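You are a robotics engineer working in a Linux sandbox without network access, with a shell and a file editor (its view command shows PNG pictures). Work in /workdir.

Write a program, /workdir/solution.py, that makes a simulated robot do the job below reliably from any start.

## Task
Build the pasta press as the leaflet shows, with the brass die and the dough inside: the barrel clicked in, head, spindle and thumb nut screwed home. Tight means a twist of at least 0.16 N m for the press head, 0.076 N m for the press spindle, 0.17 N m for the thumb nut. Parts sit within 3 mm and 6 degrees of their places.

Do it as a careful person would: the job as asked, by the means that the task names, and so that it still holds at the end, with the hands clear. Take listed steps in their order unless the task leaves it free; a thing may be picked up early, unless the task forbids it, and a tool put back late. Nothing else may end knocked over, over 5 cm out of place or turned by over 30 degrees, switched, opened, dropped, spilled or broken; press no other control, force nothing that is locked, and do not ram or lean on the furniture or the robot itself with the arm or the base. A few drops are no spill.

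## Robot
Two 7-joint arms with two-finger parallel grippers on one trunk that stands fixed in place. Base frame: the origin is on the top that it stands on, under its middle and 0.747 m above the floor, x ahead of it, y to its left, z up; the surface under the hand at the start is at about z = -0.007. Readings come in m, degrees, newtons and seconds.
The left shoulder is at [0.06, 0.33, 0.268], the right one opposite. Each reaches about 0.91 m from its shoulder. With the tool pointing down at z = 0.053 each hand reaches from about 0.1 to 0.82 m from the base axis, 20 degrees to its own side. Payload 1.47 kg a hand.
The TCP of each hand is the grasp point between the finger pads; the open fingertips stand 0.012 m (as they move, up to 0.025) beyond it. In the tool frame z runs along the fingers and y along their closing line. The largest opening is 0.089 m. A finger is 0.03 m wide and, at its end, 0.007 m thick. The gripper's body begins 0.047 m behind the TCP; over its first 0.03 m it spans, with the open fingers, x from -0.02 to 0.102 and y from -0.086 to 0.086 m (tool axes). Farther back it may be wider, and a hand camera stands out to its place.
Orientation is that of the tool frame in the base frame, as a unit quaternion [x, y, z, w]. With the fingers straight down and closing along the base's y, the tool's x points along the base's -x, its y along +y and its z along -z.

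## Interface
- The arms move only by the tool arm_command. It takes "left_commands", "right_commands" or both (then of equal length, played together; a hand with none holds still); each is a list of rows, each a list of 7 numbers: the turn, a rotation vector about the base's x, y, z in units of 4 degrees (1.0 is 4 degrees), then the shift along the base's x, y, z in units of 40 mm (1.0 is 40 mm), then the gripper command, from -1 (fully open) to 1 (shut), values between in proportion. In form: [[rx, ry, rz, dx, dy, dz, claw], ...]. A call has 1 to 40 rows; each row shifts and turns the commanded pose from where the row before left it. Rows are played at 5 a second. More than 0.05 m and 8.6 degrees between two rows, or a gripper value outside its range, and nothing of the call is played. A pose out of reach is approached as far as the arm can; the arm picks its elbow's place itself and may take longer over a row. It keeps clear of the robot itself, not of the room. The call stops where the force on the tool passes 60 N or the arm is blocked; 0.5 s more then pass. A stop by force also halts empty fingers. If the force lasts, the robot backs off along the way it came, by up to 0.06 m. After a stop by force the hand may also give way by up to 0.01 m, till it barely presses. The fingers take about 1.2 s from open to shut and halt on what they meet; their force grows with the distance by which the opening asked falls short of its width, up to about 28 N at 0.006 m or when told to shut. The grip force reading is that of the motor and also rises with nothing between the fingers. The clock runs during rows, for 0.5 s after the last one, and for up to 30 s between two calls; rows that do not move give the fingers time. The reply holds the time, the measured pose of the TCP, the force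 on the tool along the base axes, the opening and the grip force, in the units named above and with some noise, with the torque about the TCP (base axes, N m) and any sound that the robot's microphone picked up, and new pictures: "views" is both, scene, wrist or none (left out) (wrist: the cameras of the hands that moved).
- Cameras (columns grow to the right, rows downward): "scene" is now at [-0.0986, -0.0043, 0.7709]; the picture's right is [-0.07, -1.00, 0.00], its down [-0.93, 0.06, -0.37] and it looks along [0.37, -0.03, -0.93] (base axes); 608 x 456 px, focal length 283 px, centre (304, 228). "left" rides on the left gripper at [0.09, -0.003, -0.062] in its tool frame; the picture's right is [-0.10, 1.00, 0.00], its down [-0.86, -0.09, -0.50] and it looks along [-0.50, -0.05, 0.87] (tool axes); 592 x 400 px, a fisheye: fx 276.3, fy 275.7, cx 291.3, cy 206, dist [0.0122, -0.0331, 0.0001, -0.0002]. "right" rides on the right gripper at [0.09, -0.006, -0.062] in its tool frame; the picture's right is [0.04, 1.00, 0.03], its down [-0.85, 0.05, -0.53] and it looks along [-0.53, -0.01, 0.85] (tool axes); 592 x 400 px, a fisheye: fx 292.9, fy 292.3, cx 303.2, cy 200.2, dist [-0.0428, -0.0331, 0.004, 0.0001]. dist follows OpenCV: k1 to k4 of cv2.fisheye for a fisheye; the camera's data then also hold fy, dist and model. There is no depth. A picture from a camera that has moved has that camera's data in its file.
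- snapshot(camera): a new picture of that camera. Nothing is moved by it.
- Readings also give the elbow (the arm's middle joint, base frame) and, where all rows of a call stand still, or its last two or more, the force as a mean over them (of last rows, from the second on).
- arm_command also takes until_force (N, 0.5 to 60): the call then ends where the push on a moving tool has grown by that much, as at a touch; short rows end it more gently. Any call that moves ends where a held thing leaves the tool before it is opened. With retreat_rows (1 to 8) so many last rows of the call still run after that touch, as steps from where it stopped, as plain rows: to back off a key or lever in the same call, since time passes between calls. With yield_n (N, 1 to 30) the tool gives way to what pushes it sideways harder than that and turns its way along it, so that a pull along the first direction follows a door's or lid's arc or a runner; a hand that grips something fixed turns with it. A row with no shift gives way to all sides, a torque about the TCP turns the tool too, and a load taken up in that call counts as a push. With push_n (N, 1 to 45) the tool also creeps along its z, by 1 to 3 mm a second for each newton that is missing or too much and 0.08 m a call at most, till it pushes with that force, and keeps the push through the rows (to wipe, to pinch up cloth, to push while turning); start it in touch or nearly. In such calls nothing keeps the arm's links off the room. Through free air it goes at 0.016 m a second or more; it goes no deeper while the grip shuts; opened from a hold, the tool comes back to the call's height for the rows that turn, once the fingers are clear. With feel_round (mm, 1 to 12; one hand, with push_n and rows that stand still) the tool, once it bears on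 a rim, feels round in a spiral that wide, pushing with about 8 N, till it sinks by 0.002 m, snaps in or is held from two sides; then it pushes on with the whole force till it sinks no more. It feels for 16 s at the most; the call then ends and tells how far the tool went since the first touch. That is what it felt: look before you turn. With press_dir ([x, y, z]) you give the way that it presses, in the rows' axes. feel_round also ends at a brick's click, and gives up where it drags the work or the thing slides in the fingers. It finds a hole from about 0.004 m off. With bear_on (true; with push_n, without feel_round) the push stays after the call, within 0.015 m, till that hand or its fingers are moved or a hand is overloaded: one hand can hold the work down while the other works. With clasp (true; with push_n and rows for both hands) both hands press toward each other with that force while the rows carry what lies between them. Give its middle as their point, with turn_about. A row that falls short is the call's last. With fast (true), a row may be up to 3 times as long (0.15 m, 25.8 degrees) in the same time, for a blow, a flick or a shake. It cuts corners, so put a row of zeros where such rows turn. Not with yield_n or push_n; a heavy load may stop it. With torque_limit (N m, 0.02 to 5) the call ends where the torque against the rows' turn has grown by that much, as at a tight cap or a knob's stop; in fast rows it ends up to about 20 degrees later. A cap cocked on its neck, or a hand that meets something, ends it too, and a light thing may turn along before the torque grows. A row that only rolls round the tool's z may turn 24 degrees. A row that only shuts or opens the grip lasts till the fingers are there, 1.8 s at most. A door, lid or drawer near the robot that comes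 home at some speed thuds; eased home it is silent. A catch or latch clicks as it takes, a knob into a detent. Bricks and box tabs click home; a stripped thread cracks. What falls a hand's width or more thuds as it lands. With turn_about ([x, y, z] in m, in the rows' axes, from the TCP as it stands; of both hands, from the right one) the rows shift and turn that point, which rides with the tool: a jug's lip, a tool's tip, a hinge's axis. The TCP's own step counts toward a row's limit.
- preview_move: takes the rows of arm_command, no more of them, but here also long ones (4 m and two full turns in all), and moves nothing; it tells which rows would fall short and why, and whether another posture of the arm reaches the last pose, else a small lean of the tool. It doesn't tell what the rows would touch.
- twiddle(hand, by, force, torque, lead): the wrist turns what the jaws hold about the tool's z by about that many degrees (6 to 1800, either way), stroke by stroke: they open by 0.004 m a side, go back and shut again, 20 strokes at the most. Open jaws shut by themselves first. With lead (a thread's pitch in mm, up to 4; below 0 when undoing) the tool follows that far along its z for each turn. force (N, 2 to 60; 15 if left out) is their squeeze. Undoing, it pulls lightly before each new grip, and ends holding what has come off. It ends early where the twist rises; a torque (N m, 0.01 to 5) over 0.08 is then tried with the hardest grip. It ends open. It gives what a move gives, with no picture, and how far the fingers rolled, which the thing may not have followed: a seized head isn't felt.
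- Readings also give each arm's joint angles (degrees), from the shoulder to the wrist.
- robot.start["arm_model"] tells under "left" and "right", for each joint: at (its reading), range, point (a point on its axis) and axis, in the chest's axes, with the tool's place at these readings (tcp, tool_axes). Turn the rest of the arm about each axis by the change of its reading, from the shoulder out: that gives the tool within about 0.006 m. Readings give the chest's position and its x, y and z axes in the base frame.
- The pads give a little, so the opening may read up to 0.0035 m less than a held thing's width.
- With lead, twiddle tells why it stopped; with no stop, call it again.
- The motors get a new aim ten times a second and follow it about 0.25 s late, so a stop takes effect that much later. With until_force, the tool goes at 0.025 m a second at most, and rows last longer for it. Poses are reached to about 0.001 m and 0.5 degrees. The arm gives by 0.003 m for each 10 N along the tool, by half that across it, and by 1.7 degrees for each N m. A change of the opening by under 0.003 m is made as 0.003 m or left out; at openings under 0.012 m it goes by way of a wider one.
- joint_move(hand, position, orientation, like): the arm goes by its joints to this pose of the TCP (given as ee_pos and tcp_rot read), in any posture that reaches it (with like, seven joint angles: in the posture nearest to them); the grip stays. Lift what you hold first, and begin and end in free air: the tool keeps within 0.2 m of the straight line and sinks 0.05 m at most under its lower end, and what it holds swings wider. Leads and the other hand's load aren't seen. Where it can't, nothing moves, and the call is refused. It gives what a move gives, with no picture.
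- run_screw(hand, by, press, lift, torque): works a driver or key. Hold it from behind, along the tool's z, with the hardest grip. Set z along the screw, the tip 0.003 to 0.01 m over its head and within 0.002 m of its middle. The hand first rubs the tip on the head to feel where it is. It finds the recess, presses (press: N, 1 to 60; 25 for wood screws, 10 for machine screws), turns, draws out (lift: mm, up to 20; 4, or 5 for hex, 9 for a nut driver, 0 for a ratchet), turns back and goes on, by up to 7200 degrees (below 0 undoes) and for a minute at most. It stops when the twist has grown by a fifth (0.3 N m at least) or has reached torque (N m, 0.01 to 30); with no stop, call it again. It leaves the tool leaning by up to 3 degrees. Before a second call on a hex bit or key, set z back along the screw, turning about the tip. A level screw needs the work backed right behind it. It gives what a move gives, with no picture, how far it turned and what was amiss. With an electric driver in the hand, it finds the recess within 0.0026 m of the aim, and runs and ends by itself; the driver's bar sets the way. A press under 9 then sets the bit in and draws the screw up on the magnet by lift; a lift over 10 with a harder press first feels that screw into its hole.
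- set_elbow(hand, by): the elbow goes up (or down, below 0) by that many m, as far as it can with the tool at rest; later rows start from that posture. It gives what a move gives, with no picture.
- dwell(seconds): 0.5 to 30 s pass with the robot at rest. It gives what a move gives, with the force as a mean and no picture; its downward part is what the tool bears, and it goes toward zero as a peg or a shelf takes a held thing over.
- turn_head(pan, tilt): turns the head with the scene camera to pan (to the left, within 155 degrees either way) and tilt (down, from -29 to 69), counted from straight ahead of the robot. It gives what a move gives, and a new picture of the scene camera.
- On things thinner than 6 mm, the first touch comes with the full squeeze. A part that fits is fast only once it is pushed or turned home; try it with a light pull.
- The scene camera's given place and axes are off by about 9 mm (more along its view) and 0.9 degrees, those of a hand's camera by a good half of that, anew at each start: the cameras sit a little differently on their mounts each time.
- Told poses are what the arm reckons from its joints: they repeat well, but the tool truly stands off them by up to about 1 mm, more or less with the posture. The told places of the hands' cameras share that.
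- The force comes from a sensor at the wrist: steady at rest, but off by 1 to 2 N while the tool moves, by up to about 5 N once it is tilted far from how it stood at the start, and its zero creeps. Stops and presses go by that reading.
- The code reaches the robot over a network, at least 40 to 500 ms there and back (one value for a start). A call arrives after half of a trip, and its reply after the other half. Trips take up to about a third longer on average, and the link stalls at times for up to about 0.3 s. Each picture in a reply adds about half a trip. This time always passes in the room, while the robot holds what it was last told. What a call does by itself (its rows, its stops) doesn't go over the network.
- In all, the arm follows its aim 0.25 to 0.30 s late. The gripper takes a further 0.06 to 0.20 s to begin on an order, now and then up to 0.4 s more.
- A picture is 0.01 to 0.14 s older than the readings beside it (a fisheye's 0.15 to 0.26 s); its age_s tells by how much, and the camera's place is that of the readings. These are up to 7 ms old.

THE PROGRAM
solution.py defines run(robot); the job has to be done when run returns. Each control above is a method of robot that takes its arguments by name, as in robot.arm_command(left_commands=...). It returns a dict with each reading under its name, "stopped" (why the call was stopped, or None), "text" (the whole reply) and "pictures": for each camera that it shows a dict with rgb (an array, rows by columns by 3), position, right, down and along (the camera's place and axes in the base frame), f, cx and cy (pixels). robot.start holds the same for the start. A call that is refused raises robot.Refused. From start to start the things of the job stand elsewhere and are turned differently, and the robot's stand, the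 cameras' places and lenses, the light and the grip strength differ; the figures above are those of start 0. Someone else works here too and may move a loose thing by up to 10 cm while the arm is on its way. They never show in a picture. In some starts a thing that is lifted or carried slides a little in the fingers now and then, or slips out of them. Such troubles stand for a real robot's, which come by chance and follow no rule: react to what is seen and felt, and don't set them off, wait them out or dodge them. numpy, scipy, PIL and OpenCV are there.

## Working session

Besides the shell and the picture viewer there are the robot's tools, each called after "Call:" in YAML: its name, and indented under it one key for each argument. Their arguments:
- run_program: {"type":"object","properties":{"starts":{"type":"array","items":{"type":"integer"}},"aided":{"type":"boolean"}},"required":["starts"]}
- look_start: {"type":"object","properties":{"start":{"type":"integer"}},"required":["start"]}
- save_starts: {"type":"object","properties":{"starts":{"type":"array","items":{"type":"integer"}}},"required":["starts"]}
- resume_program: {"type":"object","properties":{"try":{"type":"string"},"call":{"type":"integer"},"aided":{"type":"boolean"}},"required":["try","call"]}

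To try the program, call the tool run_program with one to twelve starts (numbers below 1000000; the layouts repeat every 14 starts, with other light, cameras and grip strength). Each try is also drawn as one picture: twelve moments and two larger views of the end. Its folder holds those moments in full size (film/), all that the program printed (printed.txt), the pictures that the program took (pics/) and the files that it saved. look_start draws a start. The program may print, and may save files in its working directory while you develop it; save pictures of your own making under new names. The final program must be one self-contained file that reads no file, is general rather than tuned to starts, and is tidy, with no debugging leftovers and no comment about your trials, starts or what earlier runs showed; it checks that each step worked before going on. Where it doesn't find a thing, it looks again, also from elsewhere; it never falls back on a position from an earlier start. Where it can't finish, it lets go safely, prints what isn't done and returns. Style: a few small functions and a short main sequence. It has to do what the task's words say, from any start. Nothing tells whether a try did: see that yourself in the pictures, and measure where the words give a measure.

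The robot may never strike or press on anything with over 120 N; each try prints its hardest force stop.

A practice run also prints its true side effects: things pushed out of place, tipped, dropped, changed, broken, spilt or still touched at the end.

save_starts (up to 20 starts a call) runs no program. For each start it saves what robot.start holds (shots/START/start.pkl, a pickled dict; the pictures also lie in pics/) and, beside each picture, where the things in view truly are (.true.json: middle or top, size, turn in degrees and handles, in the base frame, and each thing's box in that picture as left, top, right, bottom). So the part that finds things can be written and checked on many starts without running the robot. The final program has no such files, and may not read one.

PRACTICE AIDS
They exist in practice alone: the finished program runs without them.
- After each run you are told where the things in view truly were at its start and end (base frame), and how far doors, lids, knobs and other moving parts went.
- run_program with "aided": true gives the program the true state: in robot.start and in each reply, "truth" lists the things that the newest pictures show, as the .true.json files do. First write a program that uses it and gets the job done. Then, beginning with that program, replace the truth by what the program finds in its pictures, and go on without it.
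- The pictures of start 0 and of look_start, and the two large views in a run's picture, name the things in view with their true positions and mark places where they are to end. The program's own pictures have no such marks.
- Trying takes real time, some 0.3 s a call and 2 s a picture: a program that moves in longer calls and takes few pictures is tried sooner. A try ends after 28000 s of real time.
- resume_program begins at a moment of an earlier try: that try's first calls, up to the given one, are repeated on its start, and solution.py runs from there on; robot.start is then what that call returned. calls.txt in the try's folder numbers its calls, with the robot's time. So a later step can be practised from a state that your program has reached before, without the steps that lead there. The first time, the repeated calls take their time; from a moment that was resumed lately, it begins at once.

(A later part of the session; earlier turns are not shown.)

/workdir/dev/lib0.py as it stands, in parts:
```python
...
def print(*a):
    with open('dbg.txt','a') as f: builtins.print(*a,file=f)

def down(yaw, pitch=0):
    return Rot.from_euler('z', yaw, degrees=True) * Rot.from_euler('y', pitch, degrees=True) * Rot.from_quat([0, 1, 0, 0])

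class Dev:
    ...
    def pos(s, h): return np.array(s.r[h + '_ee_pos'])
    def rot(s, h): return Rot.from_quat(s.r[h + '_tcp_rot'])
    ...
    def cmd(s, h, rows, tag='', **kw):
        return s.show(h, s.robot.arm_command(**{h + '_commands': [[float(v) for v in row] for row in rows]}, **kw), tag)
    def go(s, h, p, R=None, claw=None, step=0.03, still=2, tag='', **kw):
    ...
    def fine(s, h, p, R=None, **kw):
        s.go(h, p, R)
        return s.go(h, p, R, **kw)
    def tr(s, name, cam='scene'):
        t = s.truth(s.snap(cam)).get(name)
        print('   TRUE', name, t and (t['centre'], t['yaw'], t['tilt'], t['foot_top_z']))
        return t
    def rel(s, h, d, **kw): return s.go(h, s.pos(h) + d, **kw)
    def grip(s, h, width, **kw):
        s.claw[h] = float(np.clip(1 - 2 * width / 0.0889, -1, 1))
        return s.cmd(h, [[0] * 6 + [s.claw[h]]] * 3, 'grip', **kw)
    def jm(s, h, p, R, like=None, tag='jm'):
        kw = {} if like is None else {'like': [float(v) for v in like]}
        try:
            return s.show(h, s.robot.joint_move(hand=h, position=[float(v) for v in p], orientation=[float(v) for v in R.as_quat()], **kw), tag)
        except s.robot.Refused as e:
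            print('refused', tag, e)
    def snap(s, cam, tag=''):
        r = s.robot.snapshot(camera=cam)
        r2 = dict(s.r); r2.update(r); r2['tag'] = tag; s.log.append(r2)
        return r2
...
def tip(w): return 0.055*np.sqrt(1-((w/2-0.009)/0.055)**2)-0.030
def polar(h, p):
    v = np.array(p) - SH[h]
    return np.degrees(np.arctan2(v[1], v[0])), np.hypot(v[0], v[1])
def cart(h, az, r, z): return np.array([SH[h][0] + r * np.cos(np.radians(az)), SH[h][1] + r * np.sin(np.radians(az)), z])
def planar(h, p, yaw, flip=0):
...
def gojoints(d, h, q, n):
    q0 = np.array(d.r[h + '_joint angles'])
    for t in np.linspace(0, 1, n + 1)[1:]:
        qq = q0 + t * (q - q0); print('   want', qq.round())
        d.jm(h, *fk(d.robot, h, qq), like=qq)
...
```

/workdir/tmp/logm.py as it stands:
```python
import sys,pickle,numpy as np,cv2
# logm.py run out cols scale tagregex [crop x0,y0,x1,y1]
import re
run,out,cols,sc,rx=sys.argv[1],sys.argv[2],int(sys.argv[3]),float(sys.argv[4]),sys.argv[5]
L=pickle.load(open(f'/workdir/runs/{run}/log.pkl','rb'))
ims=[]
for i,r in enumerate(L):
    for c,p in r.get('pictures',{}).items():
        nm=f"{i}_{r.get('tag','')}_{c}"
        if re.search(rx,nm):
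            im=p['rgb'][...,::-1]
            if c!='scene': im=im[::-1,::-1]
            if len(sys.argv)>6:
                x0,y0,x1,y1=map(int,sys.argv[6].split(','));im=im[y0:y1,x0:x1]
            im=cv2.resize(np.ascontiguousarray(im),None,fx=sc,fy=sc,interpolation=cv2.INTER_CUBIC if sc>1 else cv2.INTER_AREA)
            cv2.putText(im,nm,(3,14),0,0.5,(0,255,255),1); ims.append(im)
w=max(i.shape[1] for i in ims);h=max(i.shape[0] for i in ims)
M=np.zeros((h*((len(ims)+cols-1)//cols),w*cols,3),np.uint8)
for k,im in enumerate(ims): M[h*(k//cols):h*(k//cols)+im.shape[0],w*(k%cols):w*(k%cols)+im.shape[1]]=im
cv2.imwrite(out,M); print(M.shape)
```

```bash
cd /workdir && cat > dev/e5.py <<'E'
S=1.044; Z=-0.0055; RING=np.array([0.1913,-0.0406]); TOP=Z+0.167*S
def flip(d,h,p0,az):
    gojoints(d, h, planar(h, p0, az+180), 1)
    q = planar(h, p0, az, 165)
    q1 = q.copy(); q1[4:6] = 0; gojoints(d, h, q1, 1)
    q1[4] = 165; gojoints(d, h, q1, 1)
    gojoints(d, h, q, 1)
    d.go(h, p0, down(az))
def drop(d,h,name,below,yaw,w):
    d.go(h,(*d.pos(h)[:2],0.12))
    d.go(h,cart(h,-70,0.2,TOP+below+0.04))
    d.fine(h,(*RING,TOP+below+0.006),down(yaw),views='wrist',tag='over')
    d.rel(h,(0,0,-0.016),step=0.002,until_force=3,views='wrist',tag='in')
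    d.grip(h,w+0.008,views='wrist')
    d.rel(h,(0,0,0.05),views='wrist',tag='after')
    d.tr(name,h)
def main(d):
    h = 'left'
    d.rel(h, (0, 0, 0.1))
    p0 = cart(h, -60, 0.26, 0.3)
    flip(d,h,p0,-60)
    d.go(h,p0,down(10)); d.go(h,p0,down(60))
    d.grip(h,0.05)
    d.go(h,cart(h,-101,0.19,0.15),down(60))
    t=d.tr('brass die',h)
    d.go(h,(0.032,0.186,0.07),down(60))
    d.fine(h,(0.032,0.186,Z+0.009+tip(0.038)),down(60),views='wrist',tag='pre')
    d.grip(h,0.0,views='wrist')
    drop(d,h,'brass die',0.009+tip(0.038),60,0.038)
    d.go(h, (0.378, 0.098, 0.22), down(-7))
    d.grip(h, 0.055)
    d.fine(h, (0.378,0.098,Z + 0.018 + 0.024), down(-7), views='wrist', tag='dough')
    for w in (0.031,0.027,0.022,0.017):
        d.grip(h, w,views='wrist')
        if d.r[h + '_finger_force'] > 4: break
    d.rel(h, (0, 0, 0.05), views='wrist', tag='dough')
    print(d.tr('pasta dough', h))
E
cat dev/lib0.py dev/e5.py > solution.py
```

```text
(no output)
```

Call:
resume_program:
  try: "007_start8"
  call: 29
  aided: true

```text
start 8: the program ran to its end; ended at 124 s after 31 calls; force stops 0; side effects: fm crock was pushed out of place; pp dough is still touched; picture: runs/010_start8/film.png
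truly, at the start (base frame, m): brass die middle [0.032, 0.186, 0.003], turned -112.0 degrees; pasta dough middle [0.378, 0.098, 0.012], turned -89.0 degrees; press piston middle [0.1, 0.208, 0.005], turned -108.0 degrees; press crank middle [0.06, -0.117, 0.018], turned -70.0 degrees; press barrel middle [0.206, 0.084, 0.039], turned -74.0 degrees; press head middle [0.141, -0.179, 0.009], turned -108.0 degrees; press spindle middle [0.318, -0.166, 0.052], turned -109.0 degrees; thumb nut middle [0.229, -0.271, 0.002], turned -110.0 degrees; pasta press leaflet middle [0.513, 0.024, 0.127], turned -97.0 degrees; spindle block middle [0.318, -0.166, 0.011], turned -109.0 degrees; dowel middle [0.316, 0.392, 0.016], turned 173.0 degrees; dowel middle [0.271, 0.397, 0.016], turned 173.0 degrees; dowel middle [0.226, 0.402, 0.016], turned 173.0 degrees; dowel rest middle [0.247, 0.4, 0.005], turned -97.0 degrees; dowel middle [0.181, 0.407, 0.016], turned 173.0 degrees
truly, at the end (base frame, m): brass die middle [0.254, -0.011, 0.026], turned -80.0 degrees; pasta dough middle [0.378, 0.098, 0.062], turned -88.0 degrees; press piston middle [0.1, 0.208, 0.005], turned -108.0 degrees; press crank middle [0.06, -0.117, 0.018], turned -70.0 degrees; press barrel middle [0.191, -0.042, 0.125], turned -97.0 degrees; press head middle [0.141, -0.179, 0.009], turned -108.0 degrees; press spindle middle [0.318, -0.166, 0.052], turned -109.0 degrees; thumb nut middle [0.229, -0.271, 0.002], turned -110.0 degrees; pasta press leaflet middle [0.513, 0.024, 0.127], turned -97.0 degrees; spindle block middle [0.318, -0.166, 0.011], turned -109.0 degrees; steel die middle [0.097, 0.1, 0.003], turned -77.0 degrees; dowel middle [0.316, 0.392, 0.016], turned 173.0 degrees; dowel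 middle [0.271, 0.397, 0.016], turned 173.0 degrees; dowel rest middle [0.247, 0.4, 0.005], turned -97.0 degrees; dowel middle [0.226, 0.402, 0.016], turned 173.0 degrees; food mill leaflet middle [0.404, -0.73, 0.127], turned -97.0 degrees
```

```bash
cd /workdir && sed -i "s/extra = \[l for l in r\['text'\].split('\\\\n') if not l.startswith(('left_',/extra = [l for l in r['text'].split('\\\\n') if not l.startswith(('hardest', 'left_',/" dev/lib0.py && grep -n "extra =" dev/lib0.py; sed "s/'hardest press of base, trunk or arm so far: /'/" runs/010_start8/dbg.txt | tail -n +7| cut -c1-260; python3 tmp/logm.py 010_start8 tmp/a.png 4 0.8 '.'
```

```text
25:        extra = [l for l in r['text'].split('\n') if not l.startswith(('hardest', 'left_', 'right_', 'chest', 'head pan', 'time', h + ' joints allow'))]
4 jm left t 72.5 p [0.3535, -0.14, 0.4095] yaw -104.6 F [0.1, 0.0, 0.2] T [0.01, 0.03, 0.0] w 0.07 0.1 q 55 -13 4 118 163 0 2 ['33 N']
   want [ 60. -13.   0. 119. 165. -74.   0.]
5 jm left t 75.0 p [0.2488, 0.1359, 0.3088] yaw -64.2 F [0.0, 0.2, 0.1] T [-0.06, 0.01, -0.02] w 0.07 0.0 q 57 -13 2 118 165 -74 0 ['33 N']
6  left t 76.8 p [0.1903, 0.1049, 0.3] yaw -59.9 F [-0.44, 0.03, -0.3] T [-0.07, -0.01, -0.01] w 0.07 0.1 q 84 -13 -19 118 175 -74 6 ['33 N']
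7  left t 79.9 p [0.1901, 0.1048, 0.2999] yaw 10.0 F [-0.23, 0.32, 0.13] T [-0.07, -0.02, 0.0] w 0.07 0.0 q 83 -13 -18 118 175 -74 76 ['33 N']
8  left t 82.7 p [0.1903, 0.1048, 0.2997] yaw 60.1 F [-0.15, 0.1, -0.01] T [-0.02, 0.01, -0.01] w 0.07 0.0 q 82 -13 -18 118 175 -74 126 ['33 N']
9 grip left t 84.5 p [0.1903, 0.1048, 0.2997] yaw 60.1 F [0.04, 0.09, -0.03] T [-0.01, 0.0, -0.01] w 0.0501 0.0 q 82 -13 -18 118 175 -74 126 ['33 N']
10  left t 87.3 p [0.024, 0.1432, 0.1502] yaw 60.1 F [-0.47, -0.27, -0.44] T [0.04, 0.0, -0.01] w 0.0501 0.0 q 114 -19 -10 149 175 -49 167 ['33 N']
   TRUE brass die ([0.032, 0.186, 0.003], -112.0, 0, [-0.006, 0.011])
11  left t 89.5 p [0.0319, 0.1869, 0.0705] yaw 60.1 F [-0.26, -0.35, -0.46] T [0.05, -0.04, -0.01] w 0.0501 0.0 q 112 -15 -8 163 175 -32 167 ['33 N']
12  left t 91.1 p [0.0323, 0.185, 0.0273] yaw 60.0 F [0.22, -0.12, -0.75] T [-0.03, 0.09, 0.0] w 0.0501 0.1 q 117 -5 -14 163 176 -21 165 ['33 N']
13 pre left t 92.4 p [0.0323, 0.1859, 0.0271] yaw 60.0 F [0.36, 0.18, -0.22] T [-0.04, 0.03, -0.01] w 0.0501 0.1 q 117 -5 -14 163 176 -21 166 ['33 N']
14 grip left t 94.5 p [0.0321, 0.1856, 0.0283] yaw 60.0 F [0.07, 0.22, 2.42] T [-0.01, 0.03, 0.02] w 0.0372 27.3 q 117 -5 -14 163 176 -21 166 ['33 N']
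15  left t 96.6 p [0.0322, 0.1864, 0.1196] yaw 60.0 F [-0.26, 0.12, -0.78] T [0.03, -0.06, -0.01] w 0.0372 27.7 q 117 -25 -12 160 172 -44 172 ['33 N']
16  left t 99.0 p [0.1281, 0.1417, 0.2416] yaw 60.0 F [0.02, -0.04, -0.9] T [-0.02, -0.06, -0.01] w 0.0372 27.4 q 115 -29 -30 138 164 -68 154 ['33 N']
17  left t 101.2 p [0.1707, 0.018, 0.2193] yaw 59.8 F [-0.6, 0.0, -1.0] T [-0.01, -0.07, 0.0] w 0.0372 26.6 q 176 -23 -88 116 154 -66 158 ['left hand out of reach, approached as far as the arm can: row 5 (row 5: joint 1 at its end (1 is at the shoulder); short
18 over left t 102.2 p [0.1721, 0.0164, 0.2197] yaw 59.9 F [-0.4, 0.2, -1.3] T [-0.04, -0.08, 0.0] w 0.0372 27.5 q 175 -24 -87 116 153 -66 159 ['left hand out of reach, approached as far as the arm can: row 1 (row 1: joint 1 at its end (1 is at the shoulder); 
19 in left t 104.1 p [0.1726, 0.0155, 0.2135] yaw 60.0 F [-0.2, 0.0, -1.0] T [0.0, -0.03, -0.01] w 0.0372 27.2 q 175 -24 -86 117 152 -65 161 ['left hand out of reach, approached as far as the arm can: row 5 (row 5: joint 1 at its end (1 is at the shoulder); sh
20 grip left t 105.9 p [0.1726, 0.0154, 0.2136] yaw 60.0 F [-0.21, 0.11, 0.08] T [-0.02, -0.03, -0.01] w 0.0465 0.1 q 175 -24 -86 117 152 -65 161 ['heard: thud', '33 N']
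21 after left t 107.7 p [0.1722, 0.0157, 0.2639] yaw 60.0 F [-0.24, 0.09, 0.61] T [0.02, -0.05, 0.0] w 0.0465 0.1 q 171 -23 -81 111 154 -73 158 ['33 N']
   TRUE brass die ([0.254, -0.011, 0.026], -80.0, 90, [0.0, 0.052])
22  left t 111.3 p [0.379, 0.0977, 0.2192] yaw -6.9 F [-0.22, 0.02, 0.24] T [0.01, -0.08, -0.01] w 0.0465 0.1 q 159 -50 -86 104 129 -83 76 ['33 N']
23 grip left t 113.1 p [0.3789, 0.0977, 0.2192] yaw -6.9 F [-0.6, -0.17, 0.32] T [0.02, -0.07, -0.01] w 0.0557 0.1 q 159 -50 -86 104 129 -83 76 ['33 N']
24  left t 115.6 p [0.3779, 0.0977, 0.0365] yaw -7.0 F [-0.1, -0.27, -0.36] T [0.03, -0.03, 0.0] w 0.0557 0.1 q 165 -57 -106 117 113 -62 86 ['33 N']
25 dough left t 117.0 p [0.3779, 0.0976, 0.0367] yaw -7.0 F [-0.25, -0.24, 0.12] T [0.03, -0.02, 0.0] w 0.0557 0.1 q 165 -57 -106 117 114 -62 86 ['33 N']
26 grip left t 119.4 p [0.378, 0.0976, 0.0369] yaw -7.0 F [-0.3, -0.32, 0.36] T [0.04, -0.05, 0.0] w 0.0403 1.4 q 165 -57 -106 117 114 -62 86 ['33 N', 'stopped in row 3 (left hand): the held thing left the tool; the commanded pose is now the measured one']
27 grip left t 121.7 p [0.378, 0.0975, 0.0373] yaw -7.0 F [-0.36, -0.4, 0.51] T [0.04, -0.06, 0.0] w 0.0291 6.0 q 165 -57 -106 117 114 -62 86 ['33 N']
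28 dough left t 123.4 p [0.3782, 0.0979, 0.0874] yaw -7.0 F [-0.31, -0.04, 0.41] T [0.02, -0.03, 0.0] w 0.0291 6.1 q 162 -55 -100 116 119 -67 82 ['33 N']
   TRUE pasta dough ([0.378, 0.098, 0.062], -88.0, 0, [0.044, 0.08])
{'name': 'pasta dough', 'centre': [0.378, 0.098, 0.062], 'size': [0.036, 0.036, 0.036], 'yaw': -88.0, 'tilt': 0, 'foot_top_z': [0.044, 0.08]}
(1280, 1896, 3)
```

View /workdir/tmp/a.png

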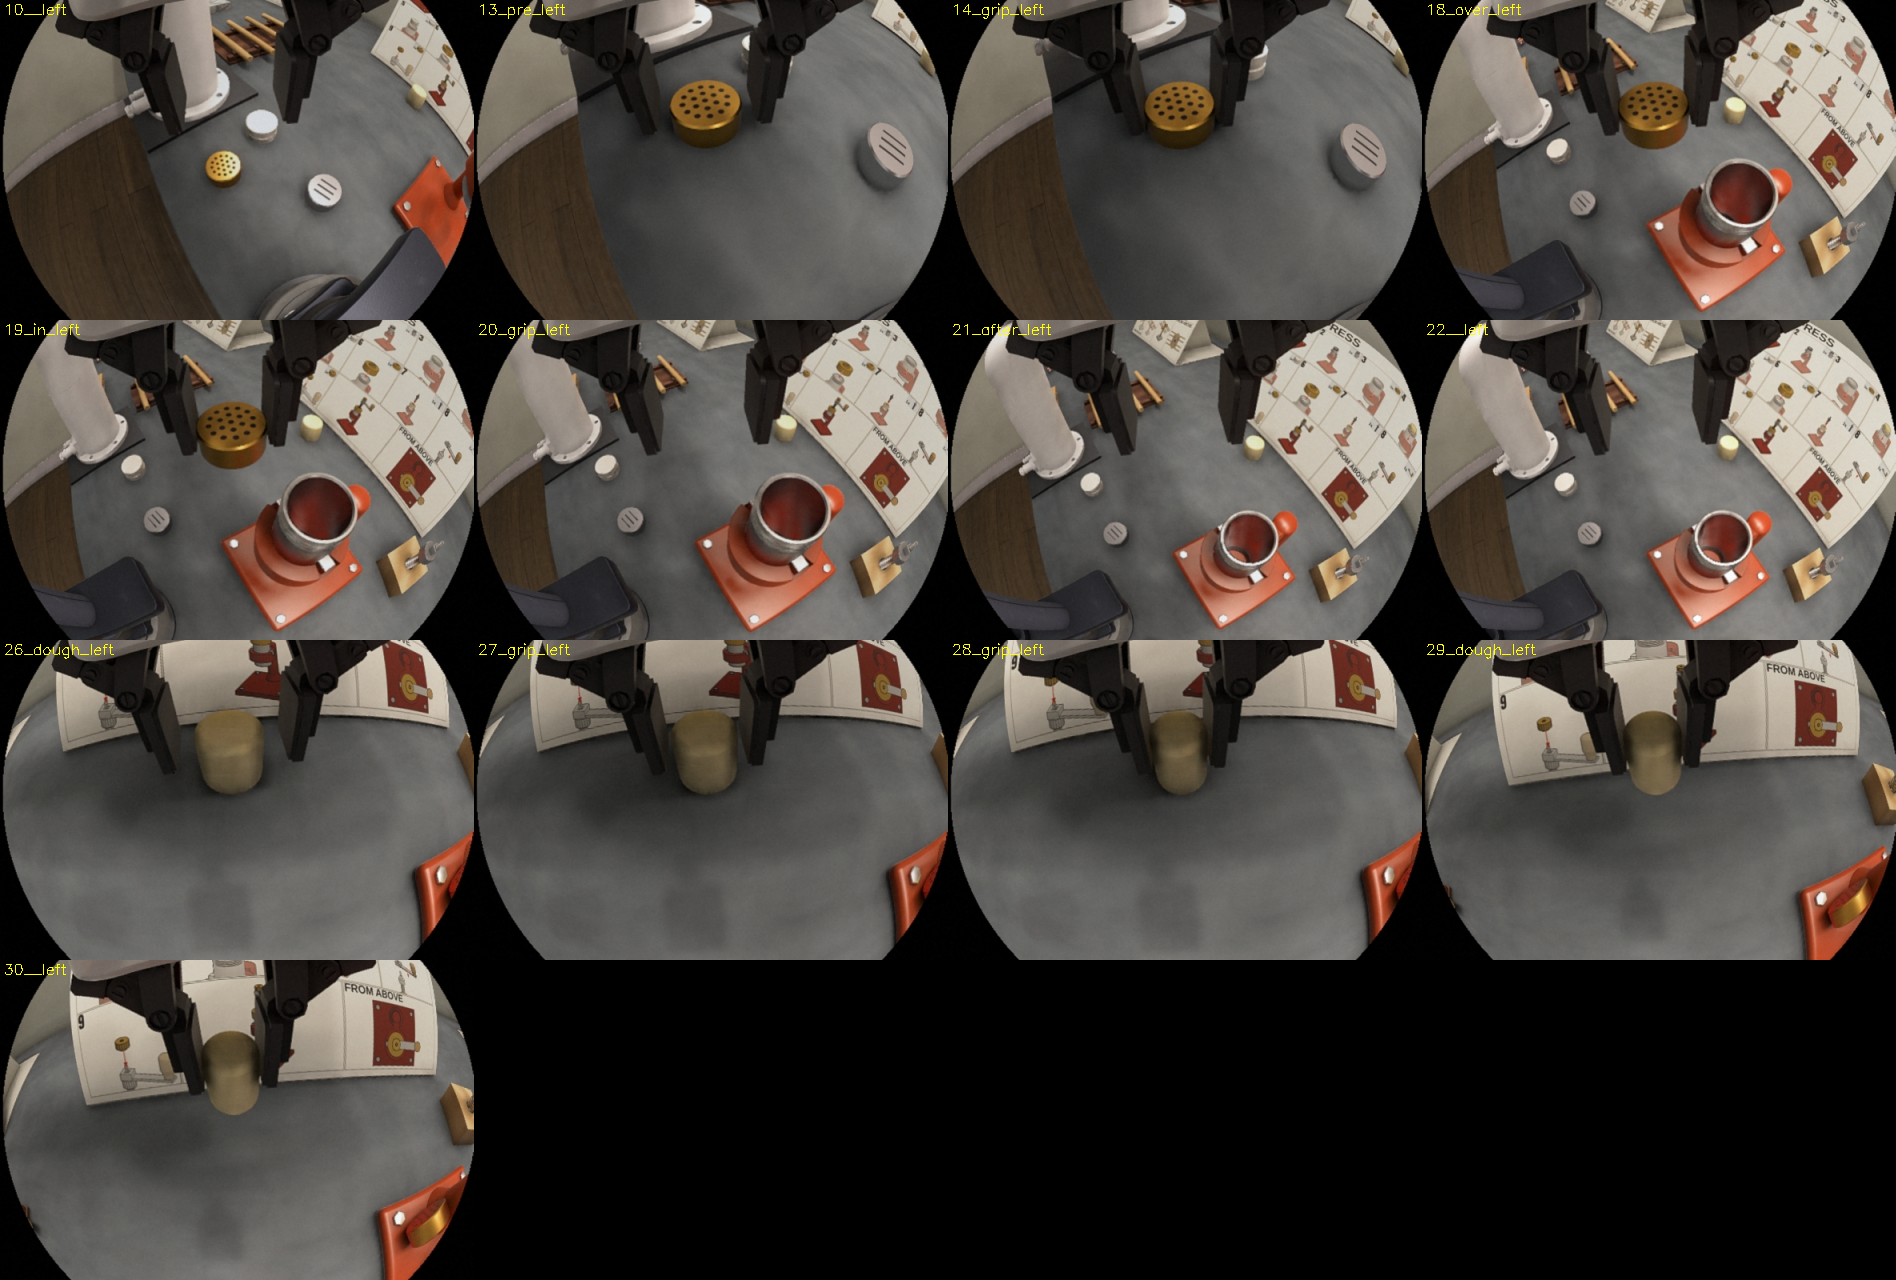

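```bash
cd /workdir
python3 - <<'E'
import pickle,numpy as np
s=pickle.load(open('shots/8/start.pkl','rb'))
for h in('left','right'): print(s['arm_model'][h]['range'])
E
cat >> dev/lib0.py <<'E'
import cv2
from scipy.optimize import least_squares
def fk2(robot,h,q):
    m = robot.start['arm_model'][h]; p = np.array(m['tcp']); R = np.array(m['tool_axes']).T
    for i in range(6, -1, -1):
        T = cv2.Rodrigues(np.array(m['axis'][i]) * np.radians(q[i] - m['at'][i]))[0]
        p = T @ (p - m['point'][i]) + m['point'][i]; R = T @ R
    return p + robot.start['chest position'], R
def ik(robot,h,p,R):
    M=R.as_matrix(); az,r=polar(h,p); yaw=np.degrees(np.arctan2(-M[1,0],-M[0,0]))
    q0=planar(h,cart(h,az,max(r,.25),p[2]),yaw+180)
    def f(q):
        a,B=fk2(robot,h,q); return np.r_[(a-p)*3,(B-M).ravel(),q[2]*.01]
    return least_squares(f,q0).x
def jgo(d,h,p,R,tag='jm'):
    q=ik(d.robot,h,np.array(p),R); print('  want',q.round())
    return d.jm(h,p,R,like=q,tag=tag)
def prev(d,h,poses,claw):
    P=[(d.pos(h),d.rot(h))]+poses
    rows=[[float(v) for v in (*((B[1] * A[1].inv()).as_rotvec(degrees=True) / 4), *((B[0] - A[0]) / 0.04), claw)] for A, B in zip(P, P[1:])]
    return d.robot.preview_move(**{h+'_commands':rows})['text']
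E
python3 - <<'E'
import pickle,sys
exec(open('/workdir/dev/lib0.py').read())
class R: start=pickle.load(open('/workdir/shots/8/start.pkl','rb'))
for h in('left','right'):
    builtins.print(R.start[h+'_joint angles'], ik(R,h,np.array(R.start[h+'_ee_pos']),Rot.from_quat(R.start[h+'_tcp_rot'])), planar(h,R.start[h+'_ee_pos'],0))
    builtins.print(R.start['pictures'][h]['position']-np.array(R.start[h+'_ee_pos']))
E
```

```text
[[-175.0, 175.0], [-116.0, 118.0], [-175.0, 175.0], [-3.0, 181.0], [-175.0, 175.0], [-95.0, 178.0], [-175.0, 175.0]]
[[-175.0, 175.0], [-116.0, 118.0], [-175.0, 175.0], [-3.0, 181.0], [-175.0, 175.0], [-95.0, 178.0], [-175.0, 175.0]]
[65.7, -47.4, -24.9, 122.6, -18.5, 101.5, -135.5] [ 18.9952 -39.9527  -0.     123.6251  -0.0673  96.4734 198.9833] [  18.9312  -40.0985    0.      123.713     0.       96.3855 -161.0688]
[-0.0852  0.0026  0.0623]
[50.6, -11.6, -10.4, 105.0, -2.1, 86.3, -139.4] [ 38.6136 -11.3014   0.     104.9647  -0.0025  86.3287 218.7219] [  38.619   -11.3231    0.      104.9704    0.       86.3527 -141.381 ]
[-0.095  -0.005   0.0659]
```

```bash
cd /workdir && sed -i 's/p\[2\]),yaw+180)/p[2]),yaw)/' dev/lib0.py && cat > dev/e6.py <<'E'
S=1.044; Z=-0.0055; RING=np.array([0.1913,-0.0406]); TOP=Z+0.167*S
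def main(d):
    h = 'left'
    d.rel(h, (0, 0, 0.05))
    az=-70
    p0=cart(h,az,0.24,0.15)
    jgo(d,h,cart(h,az,0.24,0.26),down(az+180))
    jgo(d,h,p0,down(az+180))
    def code(t): return ' OK ' if t.startswith('every') else ' ap ' if 'another' in t else ' -- '
    seen=set()
    for z,rs in ((0.003,(0.09,0.11,0.13,0.15,0.17,0.19,0.21)),(0.06,(0.13,0.15,0.17,0.19)),(0.125,(0.13,0.15,0.17)),(0.19,(0.13,0.15,0.17))):
      for r in rs:
        for tilt in ((0,-8,-16,-24,-32) if z<0.1 else (0,)):
            if not (0.15<r+0.27*np.sin(np.radians(-tilt))<0.25 or z>.1): continue
            out = ''
            for dy in (0,30,60,90,120,150):
                R = down(az+180+dy, tilt); p = cart(h, az, r, z) - R.apply([0, 0, 0.024])
                t = prev(d,h,[(p0,down(az+180+dy)),(p - R.apply([0, 0, 0.07]),R), (p,R)], -0.1)
                out += code(t)
                if dy==0 and not t.startswith('every'): seen.add(t[:200])
            print(z, r, tilt, out)
    for t in list(seen)[:6]: print(t)
    h='right'
    jgo(d,'left',cart('left',60,0.3,0.3),down(240))
    jgo(d,h,(0.2,0.12,0.3),down(0))
    for az in (-50,-90):
      for r in (0.12,0.14,0.16,0.18,0.2):
        out=''
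        for y in (-90,-45,0,45,80):
            p=cart('left',az,r,0.03)
            t=prev(d,h,[(d.pos(h),down(y)),(cart('left',az,0.24,0.1),down(y)),(p,down(y))],-0.1); out+=code(t)
        print(az,r,out)
E
cat dev/lib0.py dev/e6.py > solution.py
```

```text
(no output)
```

Call:
resume_program:
  try: "007_start8"
  call: 29
  aided: true

```text
start 8: the program ran to its end; ended at 130 s after 253 calls; force stops 0; side effects: fm crock was pushed out of place; picture: runs/011_start8/film.png
truly, at the start (base frame, m): brass die middle [0.032, 0.186, 0.003], turned -112.0 degrees; pasta dough middle [0.378, 0.098, 0.012], turned -89.0 degrees; press piston middle [0.1, 0.208, 0.005], turned -108.0 degrees; press crank middle [0.06, -0.117, 0.018], turned -70.0 degrees; press barrel middle [0.206, 0.084, 0.039], turned -74.0 degrees; press head middle [0.141, -0.179, 0.009], turned -108.0 degrees; press spindle middle [0.318, -0.166, 0.052], turned -109.0 degrees; thumb nut middle [0.229, -0.271, 0.002], turned -110.0 degrees; pasta press leaflet middle [0.513, 0.024, 0.127], turned -97.0 degrees; spindle block middle [0.318, -0.166, 0.011], turned -109.0 degrees; dowel middle [0.316, 0.392, 0.016], turned 173.0 degrees; dowel middle [0.271, 0.397, 0.016], turned 173.0 degrees; dowel middle [0.226, 0.402, 0.016], turned 173.0 degrees; dowel rest middle [0.247, 0.4, 0.005], turned -97.0 degrees; dowel middle [0.181, 0.407, 0.016], turned 173.0 degrees
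truly, at the end (base frame, m): brass die middle [0.032, 0.186, 0.003], turned -112.0 degrees; pasta dough middle [0.378, 0.098, 0.012], turned -89.0 degrees; press piston middle [0.1, 0.208, 0.005], turned -108.0 degrees; press crank middle [0.06, -0.117, 0.018], turned -70.0 degrees; press barrel middle [0.191, -0.042, 0.125], turned -97.0 degrees; press head middle [0.141, -0.179, 0.009], turned -108.0 degrees; press spindle middle [0.318, -0.166, 0.052], turned -109.0 degrees; thumb nut middle [0.229, -0.271, 0.002], turned -110.0 degrees; steel die middle [0.097, 0.1, 0.003], turned -77.0 degrees; dowel middle [0.181, 0.407, 0.016], turned 173.0 degrees; dowel middle [0.226, 0.402, 0.016], turned 173.0 degrees; dowel middle [0.271, 0.397, 0.016], turned 173.0 degrees; dowel rest middle [0.247, 0.4, 0.005], turned -97.0 degrees; dowel middle [0.316, 0.392, 0.016], turned 173.0 degrees; pasta press leaflet middle [0.513, 0.024, 0.127], turned -97.0 degrees; drying rack leaflet middle [0.563, 0.661, 0.127], turned -97.0 degrees
```

```bash
cd /workdir && cat runs/011_start8/dbg.txt | cut -c1-260
```

```text
1  left t 62.2 p [0.192, -0.0407, 0.2618] yaw -7.1 F [-0.21, 0.47, 0.11] T [-0.05, -0.01, -0.01] w 0.07 0.0 q 79 -16 -8 127 -2 67 -114 
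  want [ 70. -49.   0. 151.   0.  78.  -0.]
2 jm left t 65.4 p [0.142, 0.1045, 0.2597] yaw 110.0 F [-0.2, -0.1, -0.1] T [0.01, -0.03, -0.01] w 0.07 0.0 q 68 -49 1 150 1 78 -1 
  want [ 70. -44.  -0. 167.   0.  58.  -0.]
3 jm left t 66.8 p [0.1421, 0.1047, 0.1503] yaw 109.8 F [-0.4, -0.1, -0.1] T [0.02, -0.06, 0.0] w 0.07 0.1 q 68 -44 1 166 1 57 -1 
0.003 0.09 -16  ap  --  --  --  --  -- 
0.003 0.09 -24  OK  --  --  --  --  -- 
0.003 0.09 -32  OK  OK  --  --  --  -- 
0.003 0.11 -16  OK  OK  --  --  --  -- 
0.003 0.11 -24  OK  OK  --  --  --  -- 
0.003 0.13 -8  ap  ap  --  --  --  -- 
0.003 0.13 -16  OK  OK  OK  --  --  -- 
0.003 0.13 -24  OK  OK  OK  --  --  -- 
0.003 0.15 -8  OK  OK  --  --  ap  -- 
0.003 0.15 -16  OK  OK  OK  --  ap  -- 
0.003 0.17 0  ap  ap  ap  ap  ap  ap 
0.003 0.17 -8  OK  OK  OK  OK  ap  -- 
0.003 0.17 -16  OK  OK  OK  OK  ap  -- 
0.003 0.19 0  OK  OK  OK  OK  OK  ap 
0.003 0.19 -8  OK  OK  OK  OK  --  ap 
0.003 0.21 0  OK  OK  OK  OK  OK  OK 
0.003 0.21 -8  OK  OK  OK  OK  OK  ap 
0.06 0.13 -8  OK  OK  OK  --  --  -- 
0.06 0.13 -16  OK  OK  OK  --  --  -- 
0.06 0.13 -24  OK  OK  OK  --  --  -- 
0.06 0.15 -8  OK  OK  OK  OK  ap  -- 
0.06 0.15 -16  OK  OK  OK  OK  ap  -- 
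0.06 0.17 0  OK  OK  OK  OK  OK  ap 
0.06 0.17 -8  OK  OK  OK  OK  OK  ap 
0.06 0.17 -16  OK  OK  OK  OK  ap  ap 
0.06 0.19 0  OK  OK  OK  OK  OK  OK 
0.06 0.19 -8  OK  OK  OK  OK  OK  ap 
0.125 0.13 0  OK  OK  ap  --  OK  -- 
0.125 0.15 0  OK  OK  OK  OK  OK  ap 
0.125 0.17 0  OK  OK  OK  OK  OK  OK 
0.19 0.13 0  OK  OK  OK  --  OK  -- 
0.19 0.15 0  OK  OK  OK  OK  OK  OK 
0.19 0.17 0  OK  OK  OK  OK  OK  OK 
left hand would fall short: row 3 (row 3: joint 4 at its end (1 is at the shoulder); short by 0.009 m and 0.0 degrees; another posture of the arm reaches the last pose)
left hand would fall short: row 3 (row 3: joint 4 at its end (1 is at the shoulder); short by 0.012 m and 0.0 degrees; another posture of the arm reaches the last pose)
left hand would fall short: row 3 (row 3: the arm would meet the robot's body; short by 0.016 m and 0.0 degrees; another posture of the arm reaches the last pose)
  want [-60. -35.  -0. 137.   0.  79.   0.]
4 jm left t 116.0 p [0.2099, 0.5902, 0.2998] yaw -120.0 F [0.0, -0.1, 0.1] T [0.02, 0.0, -0.01] w 0.07 0.1 q -58 -35 -1 136 -1 78 0 
  want [  73.   -2.    0.  107.   -0.   75. -107.]
5 jm right t 118.6 p [0.2, 0.1204, 0.2998] yaw -0.0 F [0.1, 0.3, -0.4] T [-0.03, 0.03, 0.0] w 0.0888 0.0 q 71 -1 1 106 0 75 -107 
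-50 0.12  --  --  --  --  -- 
-50 0.14  --  --  --  --  -- 
-50 0.16  --  --  --  --  -- 
-50 0.18  --  --  OK  OK  ap 
-50 0.2  OK  ap  OK  OK  ap 
-90 0.12  --  --  --  --  -- 
-90 0.14  --  --  --  --  -- 
-90 0.16  --  --  --  --  -- 
-90 0.18  ap  ap  OK  ap  OK 
-90 0.2  ap  ap  OK  ap  OK 
```

```bash
cd /workdir
cat > dev/e7.py <<'E'
S=1.044; Z=-0.0055; RING={'left':np.array([0.1913,-0.0406]),'right':np.array([0.1908,-0.0415])}; TOP=Z+0.167*S
def at(pt,R,w): return np.array(pt)-R.apply([0,0,tip(w)])
def pick(d,h,xy,z,yaw,tilt,w,close=0):
    R=down(yaw,tilt)
    d.grip(h,w+0.016)
    jgo(d,h,at((*xy,0.2),R,w),R)
    d.go(h,at((*xy,Z+z+0.04),R,w),R)
    d.fine(h,at((*xy,Z+z),R,w),R,views='wrist',tag='pre')
    d.grip(h,close,views='wrist')
    d.go(h,at((*xy,0.21),R,w),R)
def drop(d,h,name,below,yaw,tilt,w,off=(0,0),feel=True):
    R=down(yaw,tilt)
    jgo(d,h,at((*RING[h],TOP+below+0.03),R,w),R)
    d.fine(h,at((*(RING[h]+off),TOP+below+0.004),R,w),R,views='wrist',tag='over')
    r=d.rel(h,(0,0,-below-0.006),step=0.002,until_force=3,views='wrist',tag='in')
    if feel: d.cmd(h,[[0]*6+[d.claw[h]]]*5,push_n=6,feel_round=4,press_dir=[0,0,-1],views='wrist',tag='feel')
    d.rel(h,(0,0,0.002))
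    d.grip(h,w+0.008,views='wrist')
    d.rel(h,(0,0,0.05),views='wrist',tag='after')
    d.tr(name,h)
def main(d):
    h = 'left'
    d.rel(h, (0, 0, 0.03))
    pick(d,h,(0.032,0.186),0.0105,79,-11,0.038)
    drop(d,h,'brass die',0.0105,110,-11,0.038,off=(0.0015,0.001))
    pick(d,h,(0.378,0.098),0.02,-7,0,0.036,0.027)
    drop(d,h,'pasta dough',0.02,110,0,0.036,feel=False)
    pick(d,h,(0.1,0.208),0.012,108,-15,0.038)
    drop(d,h,'press piston',0.012,110,-15,0.038)
E
cat dev/lib0.py dev/e7.py > solution.py
```

```text
(no output)
```

Call:
resume_program:
  try: "007_start8"
  call: 29
  aided: true

```text
start 8: the program ran to its end; ended at 162 s after 48 calls; force stops 0; side effects: fm crock was pushed out of place; picture: runs/012_start8/film.png
truly, at the start (base frame, m): brass die middle [0.032, 0.186, 0.003], turned -112.0 degrees; pasta dough middle [0.378, 0.098, 0.012], turned -89.0 degrees; press piston middle [0.1, 0.208, 0.005], turned -108.0 degrees; press crank middle [0.06, -0.117, 0.018], turned -70.0 degrees; press barrel middle [0.206, 0.084, 0.039], turned -74.0 degrees; press head middle [0.141, -0.179, 0.009], turned -108.0 degrees; press spindle middle [0.318, -0.166, 0.052], turned -109.0 degrees; thumb nut middle [0.229, -0.271, 0.002], turned -110.0 degrees; pasta press leaflet middle [0.513, 0.024, 0.127], turned -97.0 degrees; spindle block middle [0.318, -0.166, 0.011], turned -109.0 degrees; dowel middle [0.316, 0.392, 0.016], turned 173.0 degrees; dowel middle [0.271, 0.397, 0.016], turned 173.0 degrees; dowel middle [0.226, 0.402, 0.016], turned 173.0 degrees; dowel rest middle [0.247, 0.4, 0.005], turned -97.0 degrees; dowel middle [0.181, 0.407, 0.016], turned 173.0 degrees
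truly, at the end (base frame, m): press piston middle [0.191, -0.041, 0.17], turned -103.0 degrees; press crank middle [0.06, -0.117, 0.018], turned -70.0 degrees; press barrel middle [0.191, -0.042, 0.125], turned -97.0 degrees; press head middle [0.141, -0.179, 0.009], turned -108.0 degrees; press spindle middle [0.318, -0.166, 0.052], turned -109.0 degrees; thumb nut middle [0.229, -0.271, 0.002], turned -110.0 degrees; spindle block middle [0.318, -0.166, 0.011], turned -109.0 degrees; steel die middle [0.097, 0.1, 0.003], turned -77.0 degrees; food mill leaflet middle [0.404, -0.73, 0.127], turned -97.0 degrees; pasta press leaflet middle [0.513, 0.024, 0.127], turned -97.0 degrees; mill paddle middle [0.212, -0.482, 0.042], turned -67.0 degrees; blue crock middle [0.135, -0.71, 0.04], turned -62.0 degrees
```

```bash
cd /workdir && grep -v want runs/012_start8/dbg.txt | grep -v '^[0-9]*  left' | cut -c1-400; python3 tmp/logm.py 012_start8 tmp/a.png 6 1 'over|in|feel|after|pre' 150,20,450,320
```

```text
2 grip left t 64.0 p [0.192, -0.0409, 0.2414] yaw -7.1 F [-0.15, 0.35, -0.38] T [-0.07, -0.02, -0.01] w 0.054 0.0 q 79 -15 -8 130 -2 64 -114 
3 jm left t 67.2 p [0.0313, 0.1818, 0.2232] yaw 78.8 F [0.0, 0.4, 0.1] T [-0.08, 0.0, -0.01] w 0.054 0.0 q 98 -59 2 159 1 91 -2 
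6 pre left t 72.8 p [0.0309, 0.181, 0.0283] yaw 79.0 F [-0.2, 0.22, -0.04] T [-0.06, -0.02, -0.01] w 0.054 0.0 q 127 -37 -42 180 -36 47 22 
7 grip left t 74.9 p [0.0308, 0.1809, 0.0283] yaw 79.0 F [-0.27, 0.34, 0.24] T [-0.05, -0.04, -0.02] w 0.0367 27.7 q 127 -37 -42 180 -36 47 22 
9 jm left t 79.9 p [0.1936, -0.0451, 0.2326] yaw 110.0 F [-0.2, -0.1, -1.3] T [0.0, -0.03, -0.01] w 0.0367 27.6 q 70 -4 0 119 0 75 0 
11 over left t 82.7 p [0.1946, -0.0443, 0.2069] yaw 110.2 F [-0.44, -0.13, -1.25] T [-0.01, -0.09, -0.02] w 0.0367 27.9 q 70 -3 0 123 0 71 0 
12 in left t 84.8 p [0.1943, -0.045, 0.2009] yaw 110.1 F [-2.3, -1.7, -0.2] T [-0.02, -0.03, -0.02] w 0.0367 28.0 q 70 -3 0 123 0 70 0 ["stopped in row 6 (left hand): the force on the tool changed by as much as was asked; the commanded pose now lies on the row's line, as far along as the tool got"]
13 feel left t 87.6 p [0.1939, -0.0461, 0.1937] yaw 109.8 F [-1.2, -1.33, 2.15] T [-0.02, -0.04, -0.02] w 0.0367 27.4 q 69 -3 0 124 0 68 0 ['the left tool went since the first touch: [-0.0001, -0.0009, -0.0063]', 'stopped in row 5 (left hand): it sank and bears again, or is held from two sides; the commanded pose is now the measured one']
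15 grip left t 90.8 p [0.1938, -0.0461, 0.1953] yaw 109.8 F [-0.4, -0.11, -0.15] T [0.01, -0.06, -0.02] w 0.0465 0.0 q 69 -3 0 124 0 69 0 
16 after left t 92.4 p [0.1935, -0.046, 0.2463] yaw 109.8 F [-0.35, 0.2, 0.37] T [-0.03, -0.04, -0.02] w 0.0465 0.1 q 69 -5 1 118 0 77 0 
   TRUE brass die ([0.191, -0.042, 0.093], -83.0, 0, [0.084, 0.101])
17 grip left t 94.7 p [0.1935, -0.046, 0.2462] yaw 109.8 F [-0.37, 0.0, 0.21] T [-0.02, -0.08, -0.02] w 0.0524 0.1 q 69 -5 1 118 0 77 0 
18 jm left t 98.6 p [0.378, 0.0978, 0.2242] yaw -6.7 F [-0.3, 0.0, 0.0] T [-0.01, -0.04, -0.01] w 0.0524 0.1 q 37 -14 -1 132 0 61 -150 
21 pre left t 103.7 p [0.3783, 0.0975, 0.0392] yaw -6.8 F [-0.41, 0.25, 0.49] T [-0.03, -0.05, -0.01] w 0.0524 0.1 q 36 7 0 144 0 28 -151 
22 grip left t 105.8 p [0.3779, 0.0983, 0.0398] yaw -6.8 F [0.17, 0.42, 1.72] T [-0.05, -0.06, 0.0] w 0.0288 7.2 q 36 7 0 144 0 28 -151 
24 jm left t 112.4 p [0.1914, -0.0406, 0.2436] yaw 109.8 F [-0.3, 0.0, -0.1] T [0.0, -0.05, -0.01] w 0.0288 6.4 q 67 -15 2 130 0 65 0 
26 over left t 115.1 p [0.1914, -0.0406, 0.2173] yaw 109.8 F [-0.3, -0.31, -0.24] T [0.05, -0.03, -0.01] w 0.0288 6.8 q 67 -13 3 133 1 60 0 
27 in left t 118.7 p [0.1911, -0.041, 0.1938] yaw 109.8 F [-0.5, 0.1, 0.6] T [0.04, -0.08, 0.01] w 0.0288 7.2 q 66 -12 3 135 1 56 0 ["stopped in row 14 (left hand): the force on the tool changed by as much as was asked; the commanded pose now lies on the row's line, as far along as the tool got"]
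29 grip left t 121.9 p [0.1912, -0.0409, 0.1956] yaw 109.8 F [-0.02, 0.0, 0.22] T [0.0, 0.0, 0.0] w 0.0445 0.1 q 66 -12 3 135 1 56 0 
30 after left t 123.6 p [0.1914, -0.0409, 0.2461] yaw 109.8 F [-0.22, 0.0, 0.44] T [0.05, 0.0, -0.01] w 0.0445 0.0 q 66 -15 3 129 1 65 0 
   TRUE pasta dough ([0.192, -0.041, 0.119], 28.0, 0, [0.101, 0.137])
31 grip left t 125.8 p [0.1913, -0.041, 0.2459] yaw 109.8 F [-0.02, -0.36, 0.1] T [0.04, 0.01, -0.01] w 0.0543 0.0 q 66 -15 3 129 1 65 0 
32 jm left t 127.6 p [0.1017, 0.2023, 0.2231] yaw 108.0 F [-0.3, 0.0, 0.5] T [-0.03, -0.06, -0.01] w 0.0543 0.0 q 70 -60 1 159 0 95 -1 
35 pre left t 133.4 p [0.1019, 0.2018, 0.0295] yaw 107.9 F [-0.41, -0.11, -0.08] T [0.01, -0.05, -0.02] w 0.0543 0.1 q 97 -37 -39 181 -31 50 19 
36 grip left t 135.5 p [0.1019, 0.2018, 0.0295] yaw 108.0 F [-0.47, -0.1, 0.2] T [0.02, -0.05, -0.02] w 0.0367 28.0 q 97 -37 -39 181 -31 50 19 
38 jm left t 140.5 p [0.1932, -0.0467, 0.2337] yaw 110.2 F [-1.0, -0.2, 0.0] T [0.01, -0.14, -0.04] w 0.0367 28.2 q 73 -1 -2 115 0 80 0 
40 over left t 143.4 p [0.1934, -0.0463, 0.2085] yaw 110.0 F [-0.45, -0.1, -0.2] T [-0.01, -0.06, -0.02] w 0.0367 27.3 q 73 0 -2 118 0 76 0 
41 in left t 145.3 p [0.1938, -0.0468, 0.201] yaw 110.0 F [0.1, -1.3, 0.1] T [0.04, -0.01, -0.02] w 0.0367 27.6 q 73 0 -2 119 0 75 0 ["stopped in row 6 (left hand): the force on the tool changed by as much as was asked; the commanded pose now lies on the row's line, as far along as the tool got"]
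42 feel left t 156.4 p [0.194, -0.0463, 0.1945] yaw 112.3 F [-0.18, -0.37, 5.49] T [-0.07, -0.06, -0.01] w 0.0367 28.0 q 71 0 -1 120 0 73 1 ['the left tool went since the first touch: [0.0002, 0.0012, -0.0054]', 'stopped in row 5 (left hand): it sank and bears again, or is held from two sides; the commanded pose is now the measured one']
44 grip left t 160.0 p [0.194, -0.0463, 0.1944] yaw 112.3 F [-0.21, 0.0, -0.11] T [0.0, -0.05, -0.02] w 0.0459 0.1 q 71 0 -1 120 0 73 1 
45 after left t 161.7 p [0.1937, -0.0458, 0.2463] yaw 112.3 F [-0.6, 0.33, 0.55] T [-0.04, -0.06, -0.02] w 0.0459 0.0 q 71 -2 -1 115 0 81 2 
   TRUE press piston ([0.191, -0.041, 0.17], -103.0, 1, [0.159, 0.181])
(900, 1800, 3)
```

View /workdir/tmp/a.png

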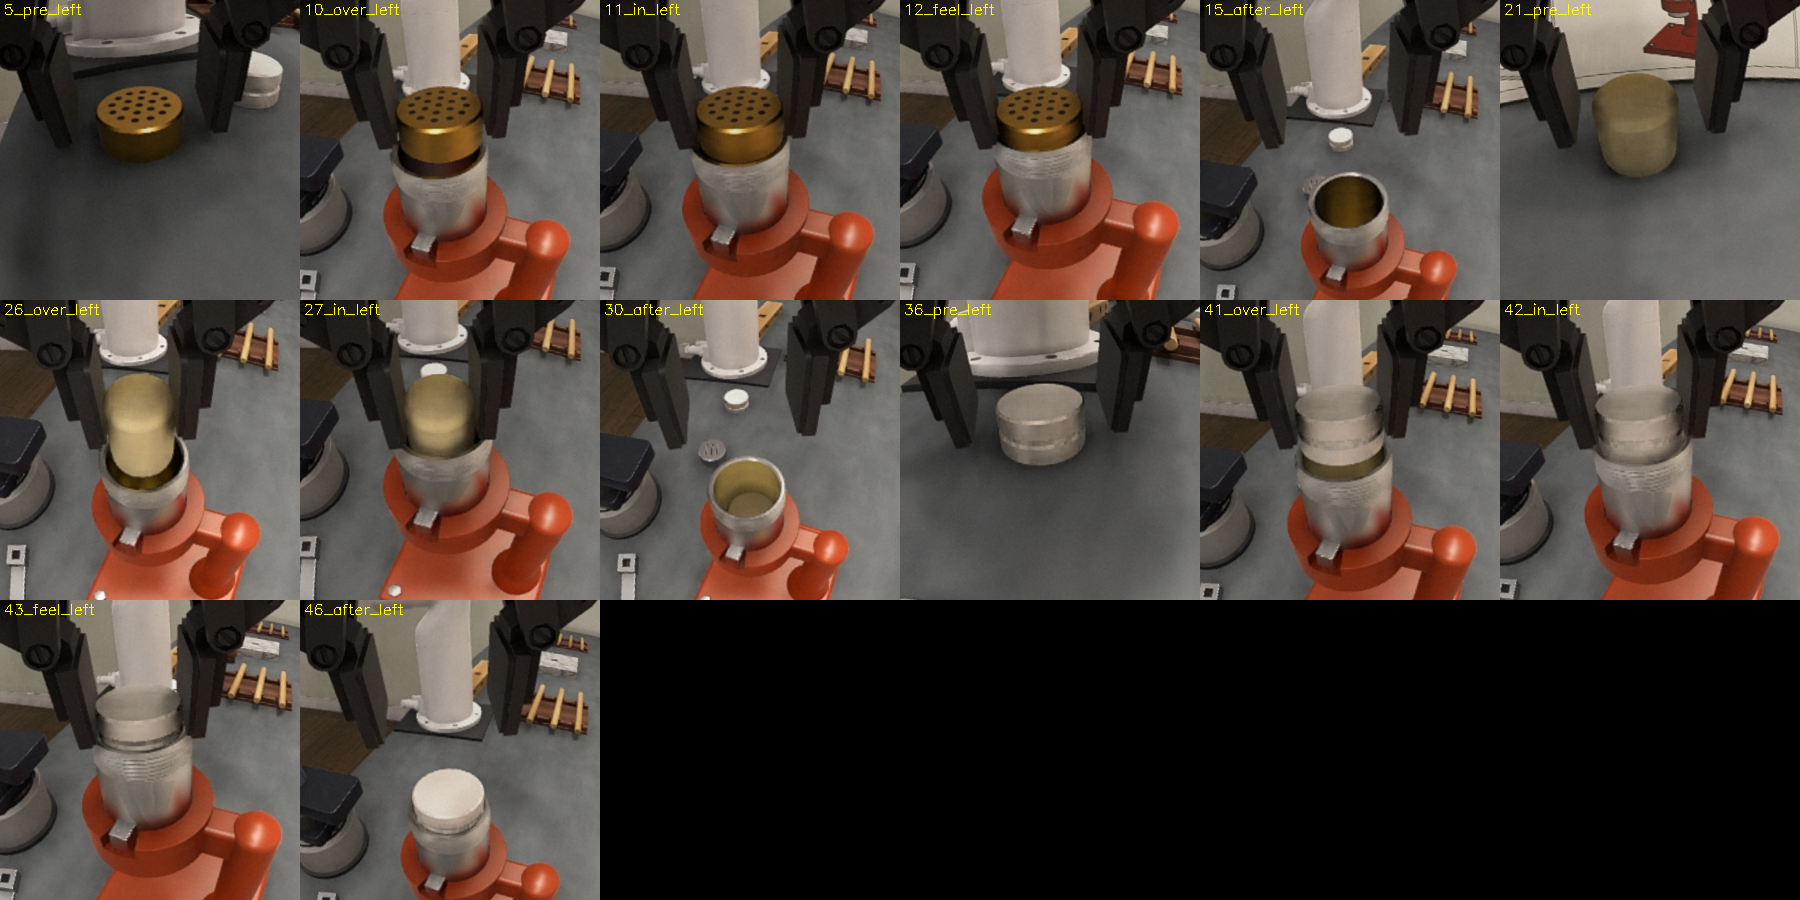

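```bash
cd /workdir && tail -3 runs/012_start8/calls.txt | cut -c1-200; sed -n '1,/^def main/p' dev/e7.py | sed '$d' > dev/lib1.py && cat > dev/e8.py <<'E'
def main(d):
    h = 'left'
    d.grip(h,0)
    d.fine(h,(*RING[h],0.181+0.025+0.004),down(110))
    d.rel(h,(0,0,-0.01),step=0.002,until_force=2,tag='touch')
    for i in range(14):
        r=d.rel(h,(0,0,-0.003),step=0.001,still=2,tag='p')
        if r[h+'_ft_force'][2]>30: break
        if i>5: d.tr('press piston',h)
    d.snap(h,'pushed')
    d.grip(h,0.02)
    d.rel(h,(0,0,0.07),views='wrist',tag='after')
    d.tr('press piston',h)
    jgo(d,'left',cart('left',0,0.28,0.35),down(180))
    h='right'
    az,r=polar(h,(0.141,-0.179,0))
    pick(d,h,(0.141,-0.179),0.008,az+180,-10,0.054)
    R=down(az+180,-10)
    jgo(d,h,at((*RING[h],TOP+0.04),R,.054),R)
    d.fine(h,at((*RING[h],TOP+0.012),R,.054),R,views='wrist',tag='over')
    d.rel(h,(0,0,-0.02),step=0.002,until_force=3,views='wrist',tag='in')
    d.tr('press head',h)
    d.cmd(h,[[0]*6+[1]]*5,push_n=6,feel_round=4,press_dir=[0,0,-1],views='wrist',tag='feel')
    d.tr('press head',h)
    d.grip(h,0.066)
    d.tr('press head',h)
    d.fine(h,(*RING[h],d.pos(h)[2]),down(az+180),views='wrist',tag='up')
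E
cat dev/lib0.py dev/lib1.py dev/e8.py > solution.py
```

```text
75 160.0 s arm_command
76 161.7 s arm_command
77 162.0 s snapshot
```

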